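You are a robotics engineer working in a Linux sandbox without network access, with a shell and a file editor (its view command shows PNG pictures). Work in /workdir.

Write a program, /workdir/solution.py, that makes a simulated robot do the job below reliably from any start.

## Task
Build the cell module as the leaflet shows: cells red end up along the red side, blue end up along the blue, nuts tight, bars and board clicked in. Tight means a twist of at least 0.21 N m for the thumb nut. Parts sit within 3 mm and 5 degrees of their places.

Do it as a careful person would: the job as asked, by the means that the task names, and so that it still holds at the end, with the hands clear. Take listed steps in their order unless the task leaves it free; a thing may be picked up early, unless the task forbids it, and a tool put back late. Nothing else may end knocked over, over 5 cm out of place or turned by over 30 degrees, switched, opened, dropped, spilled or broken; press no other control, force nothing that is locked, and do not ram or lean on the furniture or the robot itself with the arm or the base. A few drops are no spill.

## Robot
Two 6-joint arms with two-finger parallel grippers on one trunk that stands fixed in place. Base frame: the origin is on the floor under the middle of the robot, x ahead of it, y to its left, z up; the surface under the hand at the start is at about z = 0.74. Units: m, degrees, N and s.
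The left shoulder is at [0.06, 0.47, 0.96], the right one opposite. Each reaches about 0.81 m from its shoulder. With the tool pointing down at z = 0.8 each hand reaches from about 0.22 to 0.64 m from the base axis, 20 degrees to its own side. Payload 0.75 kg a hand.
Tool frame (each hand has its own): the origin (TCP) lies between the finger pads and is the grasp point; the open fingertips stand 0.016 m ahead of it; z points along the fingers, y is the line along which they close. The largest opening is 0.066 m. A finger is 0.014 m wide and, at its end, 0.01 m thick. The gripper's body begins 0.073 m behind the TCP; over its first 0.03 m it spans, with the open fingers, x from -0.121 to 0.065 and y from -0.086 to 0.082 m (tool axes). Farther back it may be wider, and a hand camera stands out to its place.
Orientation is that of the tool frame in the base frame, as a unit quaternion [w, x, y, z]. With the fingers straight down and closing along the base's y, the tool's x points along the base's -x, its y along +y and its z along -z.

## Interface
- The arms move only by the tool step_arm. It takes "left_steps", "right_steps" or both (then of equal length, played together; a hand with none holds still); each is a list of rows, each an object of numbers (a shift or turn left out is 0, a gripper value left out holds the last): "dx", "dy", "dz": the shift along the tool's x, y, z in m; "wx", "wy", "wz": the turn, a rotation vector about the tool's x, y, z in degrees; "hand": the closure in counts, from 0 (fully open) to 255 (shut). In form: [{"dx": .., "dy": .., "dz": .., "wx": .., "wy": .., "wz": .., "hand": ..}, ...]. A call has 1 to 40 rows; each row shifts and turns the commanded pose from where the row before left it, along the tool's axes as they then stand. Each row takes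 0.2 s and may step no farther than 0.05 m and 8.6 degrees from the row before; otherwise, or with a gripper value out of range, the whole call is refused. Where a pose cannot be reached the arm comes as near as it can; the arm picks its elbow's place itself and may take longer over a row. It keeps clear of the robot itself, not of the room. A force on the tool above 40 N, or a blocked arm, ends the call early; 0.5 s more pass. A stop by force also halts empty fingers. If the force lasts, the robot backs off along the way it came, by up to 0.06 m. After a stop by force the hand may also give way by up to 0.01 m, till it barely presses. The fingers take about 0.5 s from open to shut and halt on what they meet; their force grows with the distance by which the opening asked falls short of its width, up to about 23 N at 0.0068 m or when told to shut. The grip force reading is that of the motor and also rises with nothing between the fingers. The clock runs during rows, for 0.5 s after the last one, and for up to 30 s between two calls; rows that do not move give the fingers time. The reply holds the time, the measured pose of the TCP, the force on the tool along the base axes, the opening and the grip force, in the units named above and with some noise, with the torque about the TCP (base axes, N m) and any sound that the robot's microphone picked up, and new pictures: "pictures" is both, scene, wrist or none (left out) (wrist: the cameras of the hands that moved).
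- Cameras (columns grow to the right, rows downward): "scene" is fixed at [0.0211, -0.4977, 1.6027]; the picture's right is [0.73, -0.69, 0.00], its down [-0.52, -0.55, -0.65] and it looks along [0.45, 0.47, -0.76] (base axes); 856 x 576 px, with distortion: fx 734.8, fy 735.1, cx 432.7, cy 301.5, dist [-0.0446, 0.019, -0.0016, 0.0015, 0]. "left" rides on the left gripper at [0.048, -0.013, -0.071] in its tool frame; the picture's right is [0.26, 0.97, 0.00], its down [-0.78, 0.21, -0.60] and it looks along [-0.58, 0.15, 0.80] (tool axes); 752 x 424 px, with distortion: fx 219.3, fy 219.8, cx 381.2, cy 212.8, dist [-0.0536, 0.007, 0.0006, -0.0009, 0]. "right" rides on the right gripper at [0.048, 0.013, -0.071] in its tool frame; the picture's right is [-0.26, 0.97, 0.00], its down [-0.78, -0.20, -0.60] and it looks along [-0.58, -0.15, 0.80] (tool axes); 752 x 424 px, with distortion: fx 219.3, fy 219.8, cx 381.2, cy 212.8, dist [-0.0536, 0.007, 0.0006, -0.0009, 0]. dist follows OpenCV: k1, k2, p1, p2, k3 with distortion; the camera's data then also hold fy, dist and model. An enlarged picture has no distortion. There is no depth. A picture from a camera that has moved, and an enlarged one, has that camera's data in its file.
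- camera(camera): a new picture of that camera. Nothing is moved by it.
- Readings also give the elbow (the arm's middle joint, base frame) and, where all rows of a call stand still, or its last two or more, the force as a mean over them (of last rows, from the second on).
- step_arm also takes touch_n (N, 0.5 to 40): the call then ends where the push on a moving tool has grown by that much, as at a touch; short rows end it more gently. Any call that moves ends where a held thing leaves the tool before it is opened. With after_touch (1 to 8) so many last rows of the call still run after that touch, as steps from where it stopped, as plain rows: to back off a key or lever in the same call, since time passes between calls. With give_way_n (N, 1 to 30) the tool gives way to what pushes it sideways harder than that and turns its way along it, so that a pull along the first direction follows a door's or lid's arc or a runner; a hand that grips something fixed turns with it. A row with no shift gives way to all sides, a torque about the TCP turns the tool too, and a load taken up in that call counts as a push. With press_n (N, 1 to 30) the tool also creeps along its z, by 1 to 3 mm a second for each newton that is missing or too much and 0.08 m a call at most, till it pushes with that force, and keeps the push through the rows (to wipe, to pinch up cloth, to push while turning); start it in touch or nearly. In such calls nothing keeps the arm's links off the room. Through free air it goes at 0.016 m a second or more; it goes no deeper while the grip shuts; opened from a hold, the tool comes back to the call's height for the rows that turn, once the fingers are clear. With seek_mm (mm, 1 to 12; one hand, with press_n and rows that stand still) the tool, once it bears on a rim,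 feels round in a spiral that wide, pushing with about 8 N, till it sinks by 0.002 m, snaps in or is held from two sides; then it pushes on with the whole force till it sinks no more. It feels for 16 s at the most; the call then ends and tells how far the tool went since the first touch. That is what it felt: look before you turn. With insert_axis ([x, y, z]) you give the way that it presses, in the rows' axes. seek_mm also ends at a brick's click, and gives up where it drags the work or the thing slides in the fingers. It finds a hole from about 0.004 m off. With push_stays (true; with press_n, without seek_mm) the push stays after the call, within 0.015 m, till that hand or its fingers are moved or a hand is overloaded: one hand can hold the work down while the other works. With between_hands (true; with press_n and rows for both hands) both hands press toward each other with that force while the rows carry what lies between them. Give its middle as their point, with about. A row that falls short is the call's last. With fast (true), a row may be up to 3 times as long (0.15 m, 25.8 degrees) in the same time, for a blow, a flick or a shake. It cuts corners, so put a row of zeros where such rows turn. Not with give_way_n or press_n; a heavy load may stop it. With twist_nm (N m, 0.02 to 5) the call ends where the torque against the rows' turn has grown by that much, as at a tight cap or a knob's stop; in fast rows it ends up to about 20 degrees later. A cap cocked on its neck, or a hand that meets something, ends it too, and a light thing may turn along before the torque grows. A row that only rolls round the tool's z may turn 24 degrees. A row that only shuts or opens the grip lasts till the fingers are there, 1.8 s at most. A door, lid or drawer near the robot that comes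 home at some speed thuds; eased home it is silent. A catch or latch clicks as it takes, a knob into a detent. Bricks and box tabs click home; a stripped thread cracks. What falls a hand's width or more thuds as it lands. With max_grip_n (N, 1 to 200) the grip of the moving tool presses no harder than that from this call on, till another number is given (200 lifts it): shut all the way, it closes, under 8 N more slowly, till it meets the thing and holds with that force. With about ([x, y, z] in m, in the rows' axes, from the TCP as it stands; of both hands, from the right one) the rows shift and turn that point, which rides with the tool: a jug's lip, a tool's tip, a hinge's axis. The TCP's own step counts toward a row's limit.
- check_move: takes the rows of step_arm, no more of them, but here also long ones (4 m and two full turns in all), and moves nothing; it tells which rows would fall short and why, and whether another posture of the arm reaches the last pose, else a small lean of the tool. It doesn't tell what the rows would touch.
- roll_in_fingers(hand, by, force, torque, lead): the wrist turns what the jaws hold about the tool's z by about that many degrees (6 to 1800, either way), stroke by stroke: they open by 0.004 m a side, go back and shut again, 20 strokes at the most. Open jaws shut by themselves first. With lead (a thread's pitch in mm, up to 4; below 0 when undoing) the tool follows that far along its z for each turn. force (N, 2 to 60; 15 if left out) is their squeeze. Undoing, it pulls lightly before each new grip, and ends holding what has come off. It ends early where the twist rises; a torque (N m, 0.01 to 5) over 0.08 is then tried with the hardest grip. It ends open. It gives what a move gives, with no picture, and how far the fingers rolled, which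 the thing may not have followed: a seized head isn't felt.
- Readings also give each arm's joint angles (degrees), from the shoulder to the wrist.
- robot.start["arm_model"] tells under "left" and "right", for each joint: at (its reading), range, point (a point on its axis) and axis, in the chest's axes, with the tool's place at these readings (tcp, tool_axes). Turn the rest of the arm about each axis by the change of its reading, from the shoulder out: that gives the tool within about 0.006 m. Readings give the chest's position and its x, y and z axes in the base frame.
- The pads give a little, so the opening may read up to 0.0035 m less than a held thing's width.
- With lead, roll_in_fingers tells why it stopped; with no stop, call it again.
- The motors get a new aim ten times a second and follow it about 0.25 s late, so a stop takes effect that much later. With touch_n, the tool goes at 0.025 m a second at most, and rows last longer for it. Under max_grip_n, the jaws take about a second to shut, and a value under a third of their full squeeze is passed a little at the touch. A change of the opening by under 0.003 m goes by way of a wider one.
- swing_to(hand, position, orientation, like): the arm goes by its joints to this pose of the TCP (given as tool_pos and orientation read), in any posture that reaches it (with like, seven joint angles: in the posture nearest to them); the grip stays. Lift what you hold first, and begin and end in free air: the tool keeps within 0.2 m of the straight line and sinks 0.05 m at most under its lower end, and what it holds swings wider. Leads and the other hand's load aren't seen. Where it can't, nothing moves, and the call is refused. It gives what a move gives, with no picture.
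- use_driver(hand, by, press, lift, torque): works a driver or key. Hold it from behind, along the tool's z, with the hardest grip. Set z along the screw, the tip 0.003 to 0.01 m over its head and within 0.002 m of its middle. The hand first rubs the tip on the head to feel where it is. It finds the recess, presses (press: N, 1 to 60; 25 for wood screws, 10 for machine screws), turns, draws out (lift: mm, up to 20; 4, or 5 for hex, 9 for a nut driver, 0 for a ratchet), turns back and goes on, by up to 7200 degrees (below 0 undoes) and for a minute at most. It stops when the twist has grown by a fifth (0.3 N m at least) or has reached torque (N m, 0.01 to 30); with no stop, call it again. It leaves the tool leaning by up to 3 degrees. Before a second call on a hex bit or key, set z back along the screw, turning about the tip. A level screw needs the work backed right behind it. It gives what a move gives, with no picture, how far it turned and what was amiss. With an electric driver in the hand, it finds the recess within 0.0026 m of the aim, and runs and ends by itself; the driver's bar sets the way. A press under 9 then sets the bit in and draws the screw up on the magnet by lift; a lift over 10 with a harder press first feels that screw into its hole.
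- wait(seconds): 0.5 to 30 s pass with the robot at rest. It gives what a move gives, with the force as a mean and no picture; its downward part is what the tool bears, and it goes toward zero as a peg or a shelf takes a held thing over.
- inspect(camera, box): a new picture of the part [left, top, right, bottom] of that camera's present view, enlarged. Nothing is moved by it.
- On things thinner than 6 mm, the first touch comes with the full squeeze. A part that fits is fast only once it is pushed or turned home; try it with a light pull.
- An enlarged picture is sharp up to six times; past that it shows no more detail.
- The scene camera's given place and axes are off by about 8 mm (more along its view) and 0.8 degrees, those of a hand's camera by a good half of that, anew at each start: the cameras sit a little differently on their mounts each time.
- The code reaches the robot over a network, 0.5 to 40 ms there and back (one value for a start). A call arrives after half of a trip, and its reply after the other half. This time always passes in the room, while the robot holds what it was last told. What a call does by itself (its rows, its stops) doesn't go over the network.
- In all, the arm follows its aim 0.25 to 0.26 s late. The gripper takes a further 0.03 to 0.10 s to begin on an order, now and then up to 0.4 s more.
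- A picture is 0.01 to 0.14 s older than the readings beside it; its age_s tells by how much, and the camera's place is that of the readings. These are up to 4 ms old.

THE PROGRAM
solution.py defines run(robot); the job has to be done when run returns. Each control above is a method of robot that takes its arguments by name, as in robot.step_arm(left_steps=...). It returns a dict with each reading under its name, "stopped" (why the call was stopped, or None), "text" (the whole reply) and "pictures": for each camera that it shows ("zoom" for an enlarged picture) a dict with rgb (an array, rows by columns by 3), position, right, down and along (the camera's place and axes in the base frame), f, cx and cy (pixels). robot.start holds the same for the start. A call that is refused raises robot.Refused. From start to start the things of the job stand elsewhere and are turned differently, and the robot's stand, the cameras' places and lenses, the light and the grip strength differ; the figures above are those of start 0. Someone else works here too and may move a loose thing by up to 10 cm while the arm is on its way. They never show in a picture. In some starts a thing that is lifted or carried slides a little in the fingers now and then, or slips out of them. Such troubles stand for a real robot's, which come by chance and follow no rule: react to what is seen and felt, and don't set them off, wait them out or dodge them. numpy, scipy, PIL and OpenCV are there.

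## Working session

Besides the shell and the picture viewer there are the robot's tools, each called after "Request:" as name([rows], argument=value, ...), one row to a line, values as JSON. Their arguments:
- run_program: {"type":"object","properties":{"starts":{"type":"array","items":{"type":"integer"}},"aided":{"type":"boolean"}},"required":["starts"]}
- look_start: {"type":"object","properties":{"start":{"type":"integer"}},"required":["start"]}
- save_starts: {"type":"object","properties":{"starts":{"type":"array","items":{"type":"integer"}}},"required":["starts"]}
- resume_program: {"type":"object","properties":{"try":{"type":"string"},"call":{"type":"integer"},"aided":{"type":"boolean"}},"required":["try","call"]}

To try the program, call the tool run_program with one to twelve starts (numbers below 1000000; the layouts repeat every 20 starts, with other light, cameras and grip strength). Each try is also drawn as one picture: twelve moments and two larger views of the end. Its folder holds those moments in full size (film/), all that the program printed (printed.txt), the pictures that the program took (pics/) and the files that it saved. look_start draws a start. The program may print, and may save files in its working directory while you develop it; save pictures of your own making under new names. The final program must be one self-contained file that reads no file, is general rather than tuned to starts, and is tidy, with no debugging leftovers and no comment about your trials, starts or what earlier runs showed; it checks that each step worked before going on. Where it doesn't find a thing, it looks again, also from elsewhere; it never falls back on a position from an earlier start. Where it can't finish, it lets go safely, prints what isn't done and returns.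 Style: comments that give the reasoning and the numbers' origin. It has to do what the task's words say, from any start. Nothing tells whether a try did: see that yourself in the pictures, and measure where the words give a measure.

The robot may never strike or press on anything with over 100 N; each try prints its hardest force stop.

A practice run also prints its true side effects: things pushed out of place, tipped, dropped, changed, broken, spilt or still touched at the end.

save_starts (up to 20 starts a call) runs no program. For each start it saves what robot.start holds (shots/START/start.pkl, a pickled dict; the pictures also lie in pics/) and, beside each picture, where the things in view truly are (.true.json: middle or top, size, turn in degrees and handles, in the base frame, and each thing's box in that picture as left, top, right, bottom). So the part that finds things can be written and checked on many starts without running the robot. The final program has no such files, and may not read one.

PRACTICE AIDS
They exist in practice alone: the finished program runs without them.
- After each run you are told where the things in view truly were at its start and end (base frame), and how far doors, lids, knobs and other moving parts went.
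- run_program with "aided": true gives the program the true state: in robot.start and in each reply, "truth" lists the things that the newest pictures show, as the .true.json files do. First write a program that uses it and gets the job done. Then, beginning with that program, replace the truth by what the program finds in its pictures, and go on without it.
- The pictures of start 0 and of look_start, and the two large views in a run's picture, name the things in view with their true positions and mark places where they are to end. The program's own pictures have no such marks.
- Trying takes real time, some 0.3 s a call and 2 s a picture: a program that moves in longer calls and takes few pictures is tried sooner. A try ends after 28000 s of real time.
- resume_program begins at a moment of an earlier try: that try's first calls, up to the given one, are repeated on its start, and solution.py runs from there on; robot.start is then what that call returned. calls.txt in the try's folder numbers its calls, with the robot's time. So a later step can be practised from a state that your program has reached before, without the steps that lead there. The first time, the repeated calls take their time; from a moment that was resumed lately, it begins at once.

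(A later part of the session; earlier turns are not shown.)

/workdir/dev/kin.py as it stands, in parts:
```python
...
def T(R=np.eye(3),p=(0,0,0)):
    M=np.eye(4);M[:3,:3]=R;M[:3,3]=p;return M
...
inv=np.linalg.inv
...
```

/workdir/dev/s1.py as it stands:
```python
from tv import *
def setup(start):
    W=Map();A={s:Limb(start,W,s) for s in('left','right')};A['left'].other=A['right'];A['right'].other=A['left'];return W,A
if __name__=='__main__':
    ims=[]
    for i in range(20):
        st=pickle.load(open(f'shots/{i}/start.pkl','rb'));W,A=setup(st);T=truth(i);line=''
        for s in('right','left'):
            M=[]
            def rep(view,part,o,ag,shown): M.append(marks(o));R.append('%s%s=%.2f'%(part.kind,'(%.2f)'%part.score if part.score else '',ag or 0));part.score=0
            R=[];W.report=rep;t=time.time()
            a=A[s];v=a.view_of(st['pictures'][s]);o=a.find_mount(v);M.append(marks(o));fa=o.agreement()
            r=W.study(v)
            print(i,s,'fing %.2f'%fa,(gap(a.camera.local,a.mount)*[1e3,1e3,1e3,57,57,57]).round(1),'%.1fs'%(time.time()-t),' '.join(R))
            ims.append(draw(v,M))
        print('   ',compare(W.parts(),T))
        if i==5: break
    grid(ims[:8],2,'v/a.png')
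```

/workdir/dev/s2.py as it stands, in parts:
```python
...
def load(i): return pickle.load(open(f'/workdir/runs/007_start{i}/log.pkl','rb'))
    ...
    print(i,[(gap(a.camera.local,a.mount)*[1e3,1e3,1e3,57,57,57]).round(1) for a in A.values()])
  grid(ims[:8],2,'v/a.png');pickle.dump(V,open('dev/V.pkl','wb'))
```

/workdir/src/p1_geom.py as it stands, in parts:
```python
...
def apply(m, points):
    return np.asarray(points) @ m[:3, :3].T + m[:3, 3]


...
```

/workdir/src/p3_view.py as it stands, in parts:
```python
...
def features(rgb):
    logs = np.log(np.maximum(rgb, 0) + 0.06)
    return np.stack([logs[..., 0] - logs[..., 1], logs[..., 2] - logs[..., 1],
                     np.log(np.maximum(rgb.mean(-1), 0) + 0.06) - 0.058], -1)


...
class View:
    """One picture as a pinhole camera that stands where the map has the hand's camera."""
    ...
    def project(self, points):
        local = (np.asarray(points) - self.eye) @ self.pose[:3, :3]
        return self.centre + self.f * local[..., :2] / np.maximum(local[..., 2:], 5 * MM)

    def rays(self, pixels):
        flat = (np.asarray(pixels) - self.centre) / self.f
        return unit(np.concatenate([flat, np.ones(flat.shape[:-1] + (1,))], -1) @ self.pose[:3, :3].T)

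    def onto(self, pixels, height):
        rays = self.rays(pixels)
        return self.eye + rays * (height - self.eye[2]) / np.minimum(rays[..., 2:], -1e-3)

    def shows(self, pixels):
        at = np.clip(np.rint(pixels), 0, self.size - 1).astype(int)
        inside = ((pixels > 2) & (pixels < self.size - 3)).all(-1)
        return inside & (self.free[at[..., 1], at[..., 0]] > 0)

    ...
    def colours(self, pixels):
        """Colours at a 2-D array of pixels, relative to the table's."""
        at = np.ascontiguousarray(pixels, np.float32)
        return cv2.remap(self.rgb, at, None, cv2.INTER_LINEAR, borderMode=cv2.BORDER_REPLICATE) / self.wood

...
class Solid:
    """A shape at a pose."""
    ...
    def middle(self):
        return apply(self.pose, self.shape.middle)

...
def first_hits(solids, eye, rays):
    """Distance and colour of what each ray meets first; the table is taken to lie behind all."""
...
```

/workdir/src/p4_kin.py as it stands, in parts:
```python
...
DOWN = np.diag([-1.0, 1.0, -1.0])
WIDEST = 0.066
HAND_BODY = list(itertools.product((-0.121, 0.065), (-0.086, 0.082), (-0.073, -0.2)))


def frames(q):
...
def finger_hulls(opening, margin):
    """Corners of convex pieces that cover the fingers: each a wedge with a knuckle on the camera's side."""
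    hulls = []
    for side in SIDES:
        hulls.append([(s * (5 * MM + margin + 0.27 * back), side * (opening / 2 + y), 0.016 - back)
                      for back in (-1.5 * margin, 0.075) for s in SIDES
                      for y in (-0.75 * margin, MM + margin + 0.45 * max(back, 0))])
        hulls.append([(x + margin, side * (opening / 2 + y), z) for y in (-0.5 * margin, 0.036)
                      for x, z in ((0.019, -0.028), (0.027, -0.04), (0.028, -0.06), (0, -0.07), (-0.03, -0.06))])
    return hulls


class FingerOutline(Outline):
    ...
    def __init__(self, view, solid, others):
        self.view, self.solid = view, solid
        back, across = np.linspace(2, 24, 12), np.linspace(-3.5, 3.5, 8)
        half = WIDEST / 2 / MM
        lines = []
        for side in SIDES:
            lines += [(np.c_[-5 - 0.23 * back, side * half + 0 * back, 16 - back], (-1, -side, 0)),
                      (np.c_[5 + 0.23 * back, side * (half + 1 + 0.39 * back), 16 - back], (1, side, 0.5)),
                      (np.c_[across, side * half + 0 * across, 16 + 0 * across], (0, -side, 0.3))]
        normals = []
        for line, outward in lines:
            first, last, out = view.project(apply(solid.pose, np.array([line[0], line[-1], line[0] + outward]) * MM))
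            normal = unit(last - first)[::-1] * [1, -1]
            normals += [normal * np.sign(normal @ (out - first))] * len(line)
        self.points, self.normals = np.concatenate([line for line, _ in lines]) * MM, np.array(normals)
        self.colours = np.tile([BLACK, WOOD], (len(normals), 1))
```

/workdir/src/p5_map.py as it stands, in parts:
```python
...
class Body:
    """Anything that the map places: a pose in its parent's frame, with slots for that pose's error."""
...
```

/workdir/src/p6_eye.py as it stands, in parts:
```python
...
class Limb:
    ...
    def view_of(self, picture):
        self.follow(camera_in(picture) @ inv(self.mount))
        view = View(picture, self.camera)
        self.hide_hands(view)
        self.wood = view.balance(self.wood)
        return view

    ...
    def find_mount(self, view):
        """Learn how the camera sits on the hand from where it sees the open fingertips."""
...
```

View /workdir/v/a.png

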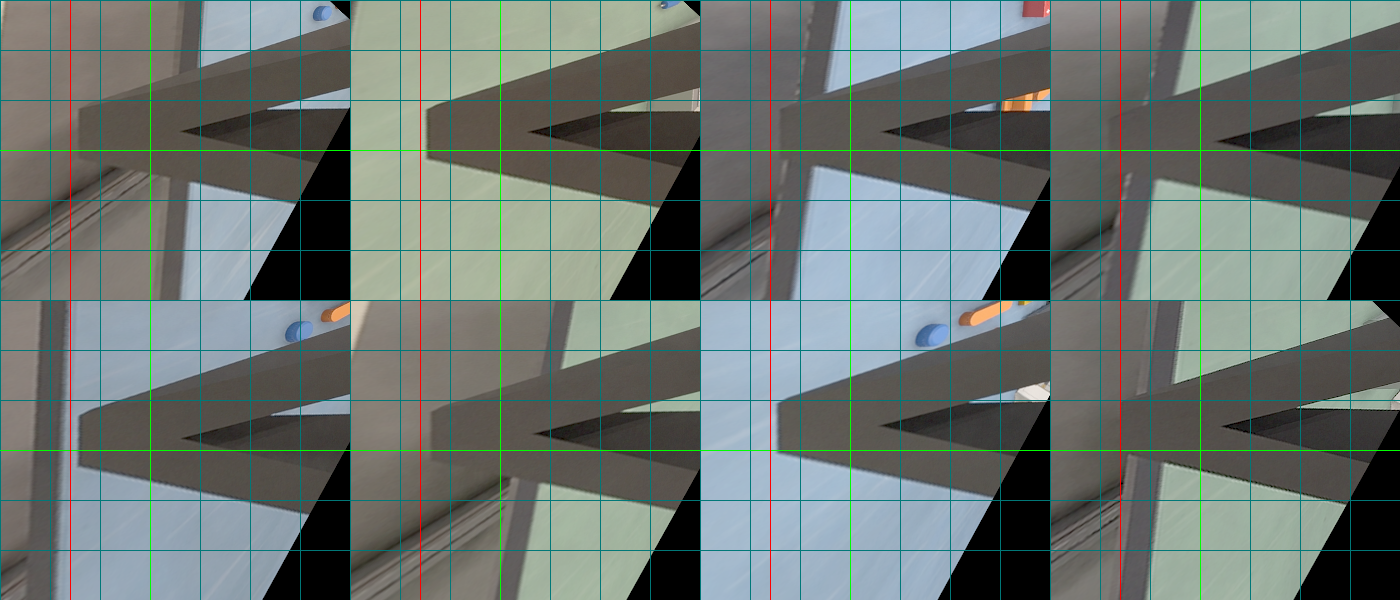

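```bash
cd /workdir; python3 - <<'E'
s=open('src/p4_kin.py').read()
s=s.replace('''WIDEST = 0.066
''','''WIDEST = 0.066
# The fingertips' middle lies this far towards the camera from the tool's axis, as the pictures show.
FINGER_X = 3.4 * MM
''')
s=s.replace("hulls.append([(s * (5 * MM + margin + 0.27 * back), side","hulls.append([(FINGER_X + s * (5 * MM + margin + 0.23 * back), side")
s=s.replace("[(x + margin, side * (opening / 2 + y), z)","[(FINGER_X + x + margin, side * (opening / 2 + y), z)")
s=s.replace('''(np.c_[-5 - 0.23 * back, side * half + 0 * back, 16 - back]''','''(np.c_[-5 - 0.21 * back, side * half + 0 * back, 15 - back]''')
s=s.replace('''(np.c_[5 + 0.23 * back, side * (half + 1 + 0.39 * back), 16 - back]''','''(np.c_[5 + 0.21 * back, side * (half + 1 + 0.39 * back), 15 - back]''')
s=s.replace("16 + 0 * across","15 + 0 * across")
s=s.replace('''        normals = []
        for line, outward in lines:
            first, last, out = view.project(apply(solid.pose, np.array([line[0], line[-1], line[0] + outward]) * MM))''','''        lines = [(line * MM + (FINGER_X, 0, 0), np.array(outward) * MM) for line, outward in lines]
        normals = []
        for line, outward in lines:
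            first, last, out = view.project(apply(solid.pose, [line[0], line[-1], line[0] + outward]))''').replace("for line, _ in lines]) * MM,","for line, _ in lines]),")
open('src/p4_kin.py','w').write(s)
E
cat > dev/s5.py <<'E'
from tv import *
from s1 import setup
O=pickle.load(open('dev/mounts.pkl','rb'));D=[]
for i,s,M,F in O:
    st=pickle.load(open(f'shots/{i}/start.pkl','rb'));L=pickle.load(open(f'runs/005_start{i}/log.pkl','rb'));d=[];ag=[]
    for e in [e for e in L if e['tag']=='rand' and e['side']==s][:6]:
        W,A=setup(st);a=A[s];W.report=lambda v,p,o,g,sh:ag.append(g);v=a.view_of(e['pic']);a.find_mount(v)
        if ag[-1]>.6: d.append(apply(inv(a.camera.local),[0,0,0])-apply(inv(M),[0,0,0]))
    d=np.array(d)@M[:3,:3].T*1e3;print(i,s,np.round(ag,2),d.mean(0).round(2),d.std(0).round(2));D.append(d.mean(0))
print(np.mean(D,0),np.std(D,0))
E
python3 dev/s5.py
cat > dev/s6.py <<'E'
from tv import *
V=pickle.load(open('dev/V.pkl','rb'));S={};names='WOOD RED BLUE GOLD GREEN PAD BLACK SLATE GREY METAL WHITE COPPER DOT HIDDEN'.split()
for i,s,P,f,c,rgb,free,wood,parts,tool in V:
    v=View(dict(f=f,cx=c[0],cy=c[1],rgb=rgb),Body(None,P));v.free=free;v.wood=wood
    g=np.stack(np.meshgrid(np.arange(0,752,2.)+.5,np.arange(0,420,2.)+.5),-1);r=v.rays(g.reshape(-1,2))
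    sol=[Solid(SHAPES[k],p) for k,p in parts];d,col=first_hits(sol,v.eye,r)
    own=np.full(len(d),-1)
    for n,so in enumerate(sol): own[np.isfinite(d)&(first_hits([so],v.eye,r)[0]==d)]=list(SHAPES).index(parts[n][0])
    lab=(col+100*(own+1)).reshape(g.shape[:2]).astype('f4');k=np.ones((3,3),'u1');ok=(cv2.erode(lab,k)==cv2.dilate(lab,k))&v.shows(g)
    spot=v.onto(g,TABLE);near=np.min([norm(spot[...,:2]-so.middle[:2],axis=-1)-so.shape.radius for so in sol],0)<.005
    ok&=(lab>0)|near&(spot[...,0]<.62)&(spot[...,0]>.33)
    F=features(v.colours(g))
    for l in np.unique(lab[ok]): x=F[ok&(lab==l)];S.setdefault(int(l),[]).append(x[::1+len(x)//150])
for l in sorted(S,key=lambda l:(l%100,l)):
    x=np.concatenate(S[l]);p=np.percentile(x,[5,50,95],axis=0).T.round(2);print(names[l%100].ljust(7),(list(SHAPES)[l//100-1] if l>=100 else '').ljust(9),len(x),*p)
print(np.array([v[7] for v in V[::5]]).round())
E
python3 dev/s6.py
```

```text
1 left [0.97 0.88 0.75 0.91 0.86 0.86] [-0.15 -0.36  0.3 ] [0.07 0.28 0.2 ]
1 right [0.95 0.92 0.91 0.67 0.88 0.45] [-0.06  0.24  0.34] [0.09 0.16 0.24]
4 left [0.95 0.56 0.86 0.55 0.88 0.84] [-0.35  0.01  0.46] [0.06 0.16 0.14]
4 right [0.86 0.95 0.91 0.94 0.94 0.94] [-0.83  0.95  1.18] [0.01 0.09 0.03]
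9 left [0.92 0.94 0.89 1.   0.86 0.48] [-0.49 -1.1  -1.19] [0.01 0.08 0.03]
9 right [0.66 0.97 0.88 0.97 0.78 0.94] [-1.16 -0.45  0.6 ] [0.08 0.12 0.21]
12 left [0.95 0.72 0.94 0.97 0.92 0.94] [ 1.46 -0.84 -0.73] [0.06 0.14 0.16]
12 right [0.89 0.5  0.94 0.95 0.94 0.8 ] [1.79 0.92 1.16] [0.13 0.14 0.42]
[ 0.0261 -0.0788  0.2648] [0.9863 0.7077 0.7816]
WOOD              11910 [-0.01  0.    0.02] [-0.02 -0.    0.01] [-0.36 -0.08  0.02]
RED     holder    2943 [0.   0.81 1.06] [-0.05  0.05  0.09] [-1.02 -0.44 -0.01]
RED     top       1337 [0.88 1.01 1.13] [-0.06  0.    0.04] [-1.11 -0.74 -0.59]
RED     red bar   3025 [0.65 0.92 1.12] [-0.06  0.05  0.09] [-0.9  -0.51 -0.31]
RED     cell      6710 [-0.    0.57  1.04] [-0.06  0.09  0.18] [-1.14 -0.44 -0.11]
BLUE    holder    2259 [-0.48 -0.37 -0.23] [0.46 0.59 0.66] [-0.97 -0.3  -0.14]
BLUE    top       1047 [-0.58 -0.47 -0.37] [0.6  0.66 0.72] [-0.91 -0.64 -0.44]
BLUE    blue bar  3127 [-0.59 -0.46 -0.26] [0.49 0.65 0.72] [-0.8  -0.36 -0.14]
BLUE    cell      830 [-0.31 -0.21 -0.  ] [-0.    0.46  0.55] [-1.31 -1.07 -0.04]
GOLD    nut       5205 [-0.11  0.13  0.21] [-0.77 -0.62 -0.24] [-0.75 -0.23  0.2 ]
GREEN   board     2622 [-0.78 -0.63 -0.48] [-0.42 -0.34 -0.23] [-1.4  -1.15 -0.55]
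PAD     strip     3302 [-0.3  -0.26  0.  ] [-0.    0.26  0.29] [-0.62 -0.42 -0.03]
BLACK   holder    5953 [-0.08 -0.04  0.02] [0.05 0.13 0.18] [-1.98 -1.15 -0.42]
BLACK   board     845 [-0.64 -0.11  0.05] [-0.39 -0.04  0.07] [-1.73 -1.49 -1.32]
SLATE   rack      7740 [-0.08 -0.06  0.01] [-0.    0.16  0.18] [-1.41 -0.71 -0.06]
SLATE   stand     5380 [-0.09 -0.07 -0.03] [0.12 0.15 0.17] [-1.3  -0.66 -0.44]
GREY    cell      7182 [-0.08 -0.05 -0.  ] [0.06 0.14 0.2 ] [-1.2  -0.67 -0.38]
METAL   holder    6916 [-0.13 -0.07 -0.  ] [0.03 0.14 0.2 ] [-0.44  0.26  0.43]
METAL   strip     4151 [-0.08 -0.06  0.01] [-0.01  0.11  0.15] [-0.44  0.08  0.32]
METAL   cell      2601 [-0.13 -0.07 -0.03] [0.1  0.13 0.16] [-0.16  0.23  0.42]
WHITE   top       4107 [-0.07 -0.05 -0.03] [0.08 0.09 0.12] [-0.38  0.16  0.29]
COPPER  red bar   39 [-0.04  0.21  0.31] [-0.24 -0.18 -0.03] [-0.15  0.    0.22]
COPPER  blue bar  33 [-0.01  0.23  0.32] [-0.26 -0.15 -0.01] [-0.52 -0.11  0.27]
DOT     strip     382 [-0.08 -0.06  0.01] [-0.01  0.15  0.17] [-0.82 -0.72 -0.1 ]
HIDDEN  top       218 [-0.08 -0.04 -0.01] [0.03 0.07 0.14] [-1.47 -0.92 -0.64]
HIDDEN  nut       342 [0.16 0.31 0.38] [-1.43 -1.05 -0.06] [-1.74 -1.27 -0.97]
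[[156. 150. 134.]
 [177. 172. 155.]
 [202. 181. 160.]
 [243. 224. 200.]
 [214. 186. 157.]
 [222. 187. 152.]
 [204. 179. 144.]
 [209. 180. 151.]
 [169. 150. 124.]
 [161. 143. 118.]
 [180. 161. 138.]
 [180. 162. 138.]
 [206. 189. 166.]
 [191. 173. 152.]
 [175. 161. 137.]
 [163. 163. 151.]]
```

```bash
cd /workdir && ls -la . src dev && wc -l src/*.py dev/*.py && cat src/p1_geom.py src/p2_shapes.py
```

```text
.:
total 48
drwxr-xr-x 10 agent agent 4096 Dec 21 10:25 .
drwxr-xr-x 22 root  root  4096 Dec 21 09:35 ..
drwxr-xr-x  3 agent agent 4096 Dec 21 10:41 dev
drwxr-xr-x  4 agent agent 4096 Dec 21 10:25 old
drwxr-xr-x  2 agent agent 4096 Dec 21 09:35 pics
drwxr-xr-x 18 agent agent 4096 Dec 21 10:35 runs
drwxr-xr-x 22 agent agent 4096 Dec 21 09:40 shots
-rw-r--r--  1 agent agent 1240 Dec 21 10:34 solution.py
drwxr-xr-x  2 agent agent 4096 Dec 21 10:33 src
drwxr-xr-x  3 agent agent 4096 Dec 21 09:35 start0
drwxr-xr-x  2 agent agent 4096 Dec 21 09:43 v

dev:
total 454296
drwxr-xr-x  3 agent agent      4096 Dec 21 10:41 .
drwxr-xr-x 10 agent agent      4096 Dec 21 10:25 ..
-rw-r--r--  1 agent agent      1232 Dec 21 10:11 D.pkl
-rw-r--r--  1 agent agent 101579971 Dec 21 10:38 V.pkl
drwxr-xr-x  2 agent agent      4096 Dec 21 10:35 __pycache__
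-rw-r--r--  1 agent agent       165 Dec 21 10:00 core.py
-rw-r--r--  1 agent agent      2677 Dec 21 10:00 dims.py
-rw-r--r--  1 agent agent       904 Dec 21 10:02 fing.pkl
-rw-r--r--  1 agent agent      2884 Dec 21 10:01 fing.py
-rw-r--r--  1 agent agent      2301 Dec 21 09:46 kin.py
-rw-r--r--  1 agent agent      4762 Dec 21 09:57 meas.py
-rw-r--r--  1 agent agent  30406902 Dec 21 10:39 mounts.pkl
-rw-r--r--  1 agent agent       958 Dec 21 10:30 s1.py
-rw-r--r--  1 agent agent      1204 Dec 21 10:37 s2.py
-rw-r--r--  1 agent agent      1024 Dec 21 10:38 s3.py
-rw-r--r--  1 agent agent       568 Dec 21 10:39 s4.py
-rw-r--r--  1 agent agent       638 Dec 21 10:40 s5.py
-rw-r--r--  1 agent agent      1299 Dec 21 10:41 s6.py
-rw-r--r--  1 agent agent   5917902 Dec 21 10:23 sc.pkl
-rw-r--r--  1 agent agent       595 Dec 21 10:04 t1.py
-rw-r--r--  1 agent agent      1133 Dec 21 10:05 t2.py
-rw-r--r--  1 agent agent      3758 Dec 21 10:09 t3.py
-rw-r--r--  1 agent agent      2685 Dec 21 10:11 t4.py
-rw-r--r--  1 agent agent      1404 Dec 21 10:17 t5.py
-rw-r--r--  1 agent agent       823 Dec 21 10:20 t6.py
-rw-r--r--  1 agent agent       516 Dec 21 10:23 t7.py
-rw-r--r--  1 agent agent       900 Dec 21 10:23 t8.py
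-rw-r--r--  1 agent agent      2294 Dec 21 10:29 tv.py
-rw-r--r--  1 agent agent 163588238 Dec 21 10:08 views.pkl
-rw-r--r--  1 agent agent 163588272 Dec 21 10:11 views2.pkl
-rw-r--r--  1 agent agent       891 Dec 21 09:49 vis.py

src:
total 72
drwxr-xr-x  2 agent agent  4096 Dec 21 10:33 .
drwxr-xr-x 10 agent agent  4096 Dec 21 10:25 ..
-rw-r--r--  1 agent agent  1779 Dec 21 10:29 p1_geom.py
-rw-r--r--  1 agent agent  8947 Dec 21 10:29 p2_shapes.py
-rw-r--r--  1 agent agent 14355 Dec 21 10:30 p3_view.py
-rw-r--r--  1 agent agent  3918 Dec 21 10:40 p4_kin.py
-rw-r--r--  1 agent agent 12222 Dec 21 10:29 p5_map.py
-rw-r--r--  1 agent agent  3042 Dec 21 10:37 p6_eye.py
-rw-r--r--  1 agent agent  8559 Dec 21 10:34 p7_arm.py
   92 src/p1_geom.py
  164 src/p2_shapes.py
  282 src/p3_view.py
   78 src/p4_kin.py
  272 src/p5_map.py
   66 src/p6_eye.py
  172 src/p7_arm.py
    3 dev/core.py
   27 dev/dims.py
   55 dev/fing.py
   51 dev/kin.py
   42 dev/meas.py
   18 dev/s1.py
   23 dev/s2.py
   15 dev/s3.py
   10 dev/s4.py
   10 dev/s5.py
   16 dev/s6.py
    9 dev/t1.py
   16 dev/t2.py
   60 dev/t3.py
   35 dev/t4.py
   23 dev/t5.py
   12 dev/t6.py
   10 dev/t7.py
   16 dev/t8.py
   38 dev/tv.py
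   18 dev/vis.py
 1633 total
import itertools

import cv2
import numpy as np
from scipy.spatial.transform import Rotation

cv2.setNumThreads(1)
MM = 1e-3
DEG = np.pi / 180
TABLE = 0.74
EYE = np.eye(3)
UP = EYE[2]
inv = np.linalg.inv
norm = np.linalg.norm


# ---------------------------------------------------------------- poses

def turn(vector):
    return cv2.Rodrigues(np.asarray(vector, float))[0]


def turn_of(matrix):
    return Rotation.from_matrix(matrix).as_rotvec()


def rx(a):
    return turn([a, 0, 0])


def ry(a):
    return turn([0, a, 0])


def rz(a):
    return turn([0, 0, a])


def pose(rotation=EYE, place=(0, 0, 0)):
    m = np.eye(4)
    m[:3, :3], m[:3, 3] = rotation, place
    return m


def shift(x=0.0, y=0.0, z=0.0):
    return pose(EYE, (x, y, z))


def apply(m, points):
    return np.asarray(points) @ m[:3, :3].T + m[:3, 3]


def nudged(m, d):
    """Pose m shifted by d[:3] and turned by d[3:] about its own origin, in the outer axes."""
    return pose(turn(d[3:]) @ m[:3, :3], m[:3, 3] + d[:3])


def gap(a, b):
    """The nudge that takes pose b to pose a."""
    return np.r_[a[:3, 3] - b[:3, 3], turn_of(a[:3, :3] @ b[:3, :3].T)]


def yaw_of(m):
    return np.arctan2(m[1, 0], m[0, 0])


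def wrap(a):
    return (a + np.pi) % (2 * np.pi) - np.pi


def unit(v):
    return v / np.maximum(norm(v, axis=-1, keepdims=True), 1e-12)


def spread(*sigmas):
    return np.diag(np.square(sigmas))


def root(covariance):
    values, vectors = np.linalg.eigh(covariance)
    return vectors * np.sqrt(np.maximum(values, 0))


def carry(lever):
    """Takes a nudge of a rigid body about one point to the same nudge about a point lever away."""
    m = np.eye(6)
    m[:3, 3:] = np.cross(EYE, lever).T
    return m


def both(rotation):
    return np.kron(np.eye(2), rotation)


# ---------------------------------------------------------------- shapes of the parts

WOOD, RED, BLUE, GOLD, GREEN, PAD, BLACK, SLATE, GREY, METAL, WHITE, COPPER, DOT, HIDDEN = range(14)


class Shape:
    """A part as boxes (colour, x0, x1, y0, y1, z0, z1), upright cylinders (colour, x, y, r, z0, z1)
    and bores (x, y, r, z0, z1) through them, all given in mm, with its origin under its middle."""

    def __init__(self, boxes=(), cylinders=(), bores=()):
        boxes = np.array(boxes, float).reshape(-1, 7)
        cylinders = np.array(cylinders, float).reshape(-1, 6)
        self.colours = np.r_[boxes[:, 0], cylinders[:, 0]].astype(int)
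        self.low = np.minimum(boxes[:, 1::2], boxes[:, 2::2]) * MM
        self.high = np.maximum(boxes[:, 1::2], boxes[:, 2::2]) * MM
        self.cylinders = cylinders[:, 1:] * MM
        self.bores = np.array(bores, float).reshape(-1, 5) * MM
        self.points, self.tangents = self._edges()
        self.middle = (self.points.min(0) + self.points.max(0)) / 2
        self.radius = norm(self.points - self.middle, axis=1).max() + MM

    def _edges(self):
        points, tangents = [], []
        for low, high in zip(self.low, self.high):
            for axis in range(3):
                n = int(np.clip((high[axis] - low[axis]) / (3 * MM), 2, 24))
                for ends in itertools.product((low, high), repeat=2):
                    p = np.empty((n, 3))
                    p[:, axis] = low[axis] + (high[axis] - low[axis]) * (np.arange(n) + 0.5) / n
                    for k in (0, 1):
                        p[:, (axis + 1 + k) % 3] = ends[k][(axis + 1 + k) % 3]
                    points.append(p)
                    tangents.append(np.tile(EYE[axis], (n, 1)))
        for x, y, r, z0, z1 in np.r_[self.cylinders, self.bores]:
            a = np.linspace(0, 2 * np.pi, 28 if r > 8 * MM else 12, endpoint=False) + 0.1
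            for z in (z0, z1) if z1 - z0 > 0.5 * MM else (z1,):
                points.append(np.c_[x + r * np.cos(a), y + r * np.sin(a), z + 0 * a])
                tangents.append(np.c_[-np.sin(a), np.cos(a), 0 * a])
        return np.concatenate(points), np.concatenate(tangents)

    def edges_from(self, eye):
        """Points and tangents on the fixed edges and on the cylinders' outlines as seen from eye."""
        points, tangents = [self.points], [self.tangents]
        for x, y, r, z0, z1 in self.cylinders:
            away = np.hypot(eye[0] - x, eye[1] - y)
            n = int((z1 - z0) / (2.5 * MM))
            if n and away > 1.05 * r:
                z = z0 + (z1 - z0) * (np.arange(n) + 0.5) / n
                for side in (-1, 1):
                    a = np.arctan2(eye[1] - y, eye[0] - x) + side * np.arccos(r / away)
                    points.append(np.c_[x + r * np.cos(a) + 0 * z, y + r * np.sin(a) + 0 * z, z])
                    tangents.append(np.tile(UP, (n, 1)))
        return np.concatenate(points), np.concatenate(tangents)

    @staticmethod
    def _span_in_cylinders(rows, eye, rays):
        ox, oy = eye[0] - rows[:, 0], eye[1] - rows[:, 1]
        a = rays[:, :1] ** 2 + rays[:, 1:2] ** 2
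        b = rays[:, :1] * ox + rays[:, 1:2] * oy
        root = np.sqrt(np.maximum(b * b - a * (ox * ox + oy * oy - rows[:, 2] ** 2), 0))
        t0, t1 = (rows[:, 3] - eye[2]) / rays[:, 2:], (rows[:, 4] - eye[2]) / rays[:, 2:]
        return (np.maximum((-b - root) / a, np.minimum(t0, t1)),
                np.minimum((-b + root) / a, np.maximum(t0, t1)))

    def cast(self, eye, rays):
        """Distance (inf for a miss) and colour of the first surface along each unit ray."""
        rays = np.where(np.abs(rays) < 1e-7, 1e-7, rays)
        enter, leave = self._span_in_cylinders(self.cylinders, eye, rays)
        if len(self.low):
            t0, t1 = (self.low - eye) / rays[:, None], (self.high - eye) / rays[:, None]
            enter = np.c_[np.minimum(t0, t1).max(2), enter]
            leave = np.c_[np.maximum(t0, t1).min(2), leave]
        for start, end in zip(*(t.T for t in self._span_in_cylinders(self.bores, eye, rays))):
            k = np.flatnonzero(end > start)
            inside = (enter[k] > start[k, None] - 1e-6) & (enter[k] < end[k, None])
            enter[k] = np.where(inside, end[k, None], enter[k])
        enter[(enter > leave - 1e-7) | (enter < 0)] = np.inf
        first = enter.argmin(1)
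        return enter[np.arange(len(rays)), first], self.colours[first]

    def distance(self, points):
        """How far each point lies outside the part (bores count as solid)."""
        p = points[:, None]
        c = self.cylinders
        to_boxes = norm(np.maximum(np.maximum(self.low - p, p - self.high), 0), axis=2)
        to_cylinders = np.hypot(np.maximum(norm(p[..., :2] - c[:, :2], axis=2) - c[:, 2], 0),
                                np.maximum(np.maximum(c[:, 3] - p[..., 2], p[..., 2] - c[:, 4]), 0))
        return np.c_[to_boxes, to_cylinders].min(1)


SIDES = (-1, 1)
POLES = ((-1, RED), (1, BLUE))
SOCKETS_X, SOCKETS_Y, STUDS_X, FRAMES_Y = (-39, -13, 13, 39), 24, 70, 27.5


def bar_shape(colour):
    return Shape([(COPPER, -50, 50, -7, 7, 0, 3), (colour, -50, 50, -7, 7, 3, 10.4)],
                 [(colour, 0, 0, 6.4, 10.4, 25.6), (COPPER, 0, 0, 2.6, 25.6, 30.5)])


# Sizes as measured on enlarged pictures of the parts. The holders have their red side at -y.
SHAPES = {
    "holder": Shape(
        [(METAL, -85, 85, -45, 45, 0, 5.7)]
        + [(BLACK, -52, 52, s * 10.4, s * 38, 5.7, 18.8) for s in SIDES]
        + [(BLACK, s * 50.5, s * 56, -10.4, 10.4, 5.7, 18.8) for s in SIDES]
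        + [(c, -52, 52, s * 38, s * 44.5, 5.7, 18.8) for s, c in POLES],
        [(METAL, s * STUDS_X, 0, 3.9, 5.7, 96) for s in SIDES],
        [(x, s * SOCKETS_Y, 11, 5.7, 18.8) for s in SIDES for x in SOCKETS_X]),
    "top": Shape(
        [(WHITE, -57.6, 57.6, -38.8, 38.8, 8, 12.9), (HIDDEN, -52, 52, -37.3, 37.3, 0, 8),
         (WHITE, -82, 82, -14, 14, 8, 12.9), (WHITE, -25, 25, -6.8, 6.8, 12.9, 31.6),
         (HIDDEN, -20.8, 20.8, -2.2, 2.2, 31.6, 31.7)]
        + [(c, -53.4, 53.4, s * y, s * (y + 3), 12.9, 17.7) for s, c in POLES for y in (17, 35)]
        + [(c, t * 50.4, t * 53.4, s * 20, s * 35, 12.9, 17.7) for s, c in POLES for t in SIDES],
        [], [(s * STUDS_X, 0, 4.5, 8, 12.9) for s in SIDES]),
    "rack": Shape([(SLATE, -100, 100, -55, 55, 0, 21.7)], [],
                  [(x, s * 27.5, 11.7, 5, 21.7) for x in (-75, -25, 25, 75) for s in SIDES]),
    # An A3 card; it is known by the plan of the module that is printed at its lower right.
    "leaflet": Shape(
        [(HIDDEN, -210, 210, 0, 299, -3, 0), (GREY, 34, 164, 10, 77, 0, 0.1),
         (RED, 60, 138.5, 11, 30, 0, 0.2), (BLUE, 60, 138.5, 57, 76, 0, 0.2)],
        [(GOLD, x, 43.5, 12, 0, 0.2) for x in (46.8, 151.8)]),
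    "strip": Shape([(METAL, -49.3, 49.3, -9, 9, 0, 43.8), (PAD, -48, 48, -12.4, 12.4, 18, 39)],
                   [(DOT, i * 13.33, 0, 3.3, 43.8, 43.9) for i in range(-3, 4)]),
    "red bar": bar_shape(RED),
    "blue bar": bar_shape(BLUE),
    "board": Shape([(GREEN, -20, 20, -2, 2, 0, 35.3), (BLACK, -8, 8, -3.7, 3.7, 9, 28.3)]),
    "stand": Shape([(SLATE, -34, 34, -20, 20, 0, 4.9)]
                   + [(SLATE, -26, 26, s * 2.5, s * 8, 4.9, 15) for s in SIDES]
                   + [(SLATE, s * 20.5, s * 26, -2.5, 2.5, 4.9, 15) for s in SIDES]),
    "nut": Shape([], [(GOLD, 0, 0, 15.2, 5.4, 18.4), (HIDDEN, 0, 0, 12, 0, 5.4),
                      (HIDDEN, 0, 0, 4.5, 18.4, 18.5)]),
    "cell": Shape([], [(BLUE, 0, 0, 10.35, 0, 13), (GREY, 0, 0, 10.35, 13, 56), (RED, 0, 0, 10.35, 56, 69.5),
                       (METAL, 0, 0, 4.6, 69.5, 69.6), (METAL, 0, 0, 4.6, -0.1, 0)]),
}
COUNTS = {kind: {"cell": 8, "nut": 2}.get(kind, 1) for kind in SHAPES}
ROUND = ("cell", "nut")
CELL_LENGTH = 69.6 * MM
RACK_FLOOR = 5 * MM


def lying(rotation, height):
    return pose(rotation, (0, 0, height * MM))


# The ways a part can rest on the table, the one in which it is laid out first, each with the colour
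# that gives it away and a point (mm, in the part's frame) where that colour shows from above.
RESTS = {
    "holder": [(shift(), RED, (0, -41, 19))],
    "top": [(shift(), RED, (0, -36, 18))],
    "rack": [(shift(), SLATE, (0, 0, 22))],
    "leaflet": [(lying(rx(60 * DEG), 2), BLUE, (99, 66, 0))],
    "strip": [(shift(), PAD, (0, 11, 36)), (lying(rx(90 * DEG), 11), PAD, (0, 12, 28))],
    "red bar": [(shift(), RED, (25, 0, 10)), (lying(rx(90 * DEG), 7), RED, (25, 7, 7))],
    "blue bar": [(shift(), BLUE, (25, 0, 10)), (lying(rx(90 * DEG), 7), BLUE, (25, 7, 7))],
    "board": [(lying(EYE, 6), GREEN, (14, 0, 33)), (lying(rx(90 * DEG), 3.5), GREEN, (14, 2, 18))],
    "stand": [(shift(), SLATE, (0, 14, 5))],
    "nut": [(shift(), GOLD, (0, 0, 18)), (lying(rx(180 * DEG), 18.5), GOLD, (0, 0, 5))],
    "cell": [(shift(), RED, (0, 0, 68)), (lying(rx(180 * DEG), 69.6), BLUE, (0, 0, 2)),
             (lying(rx(90 * DEG), 10.5), RED, (0, 8, 63))],
}
```

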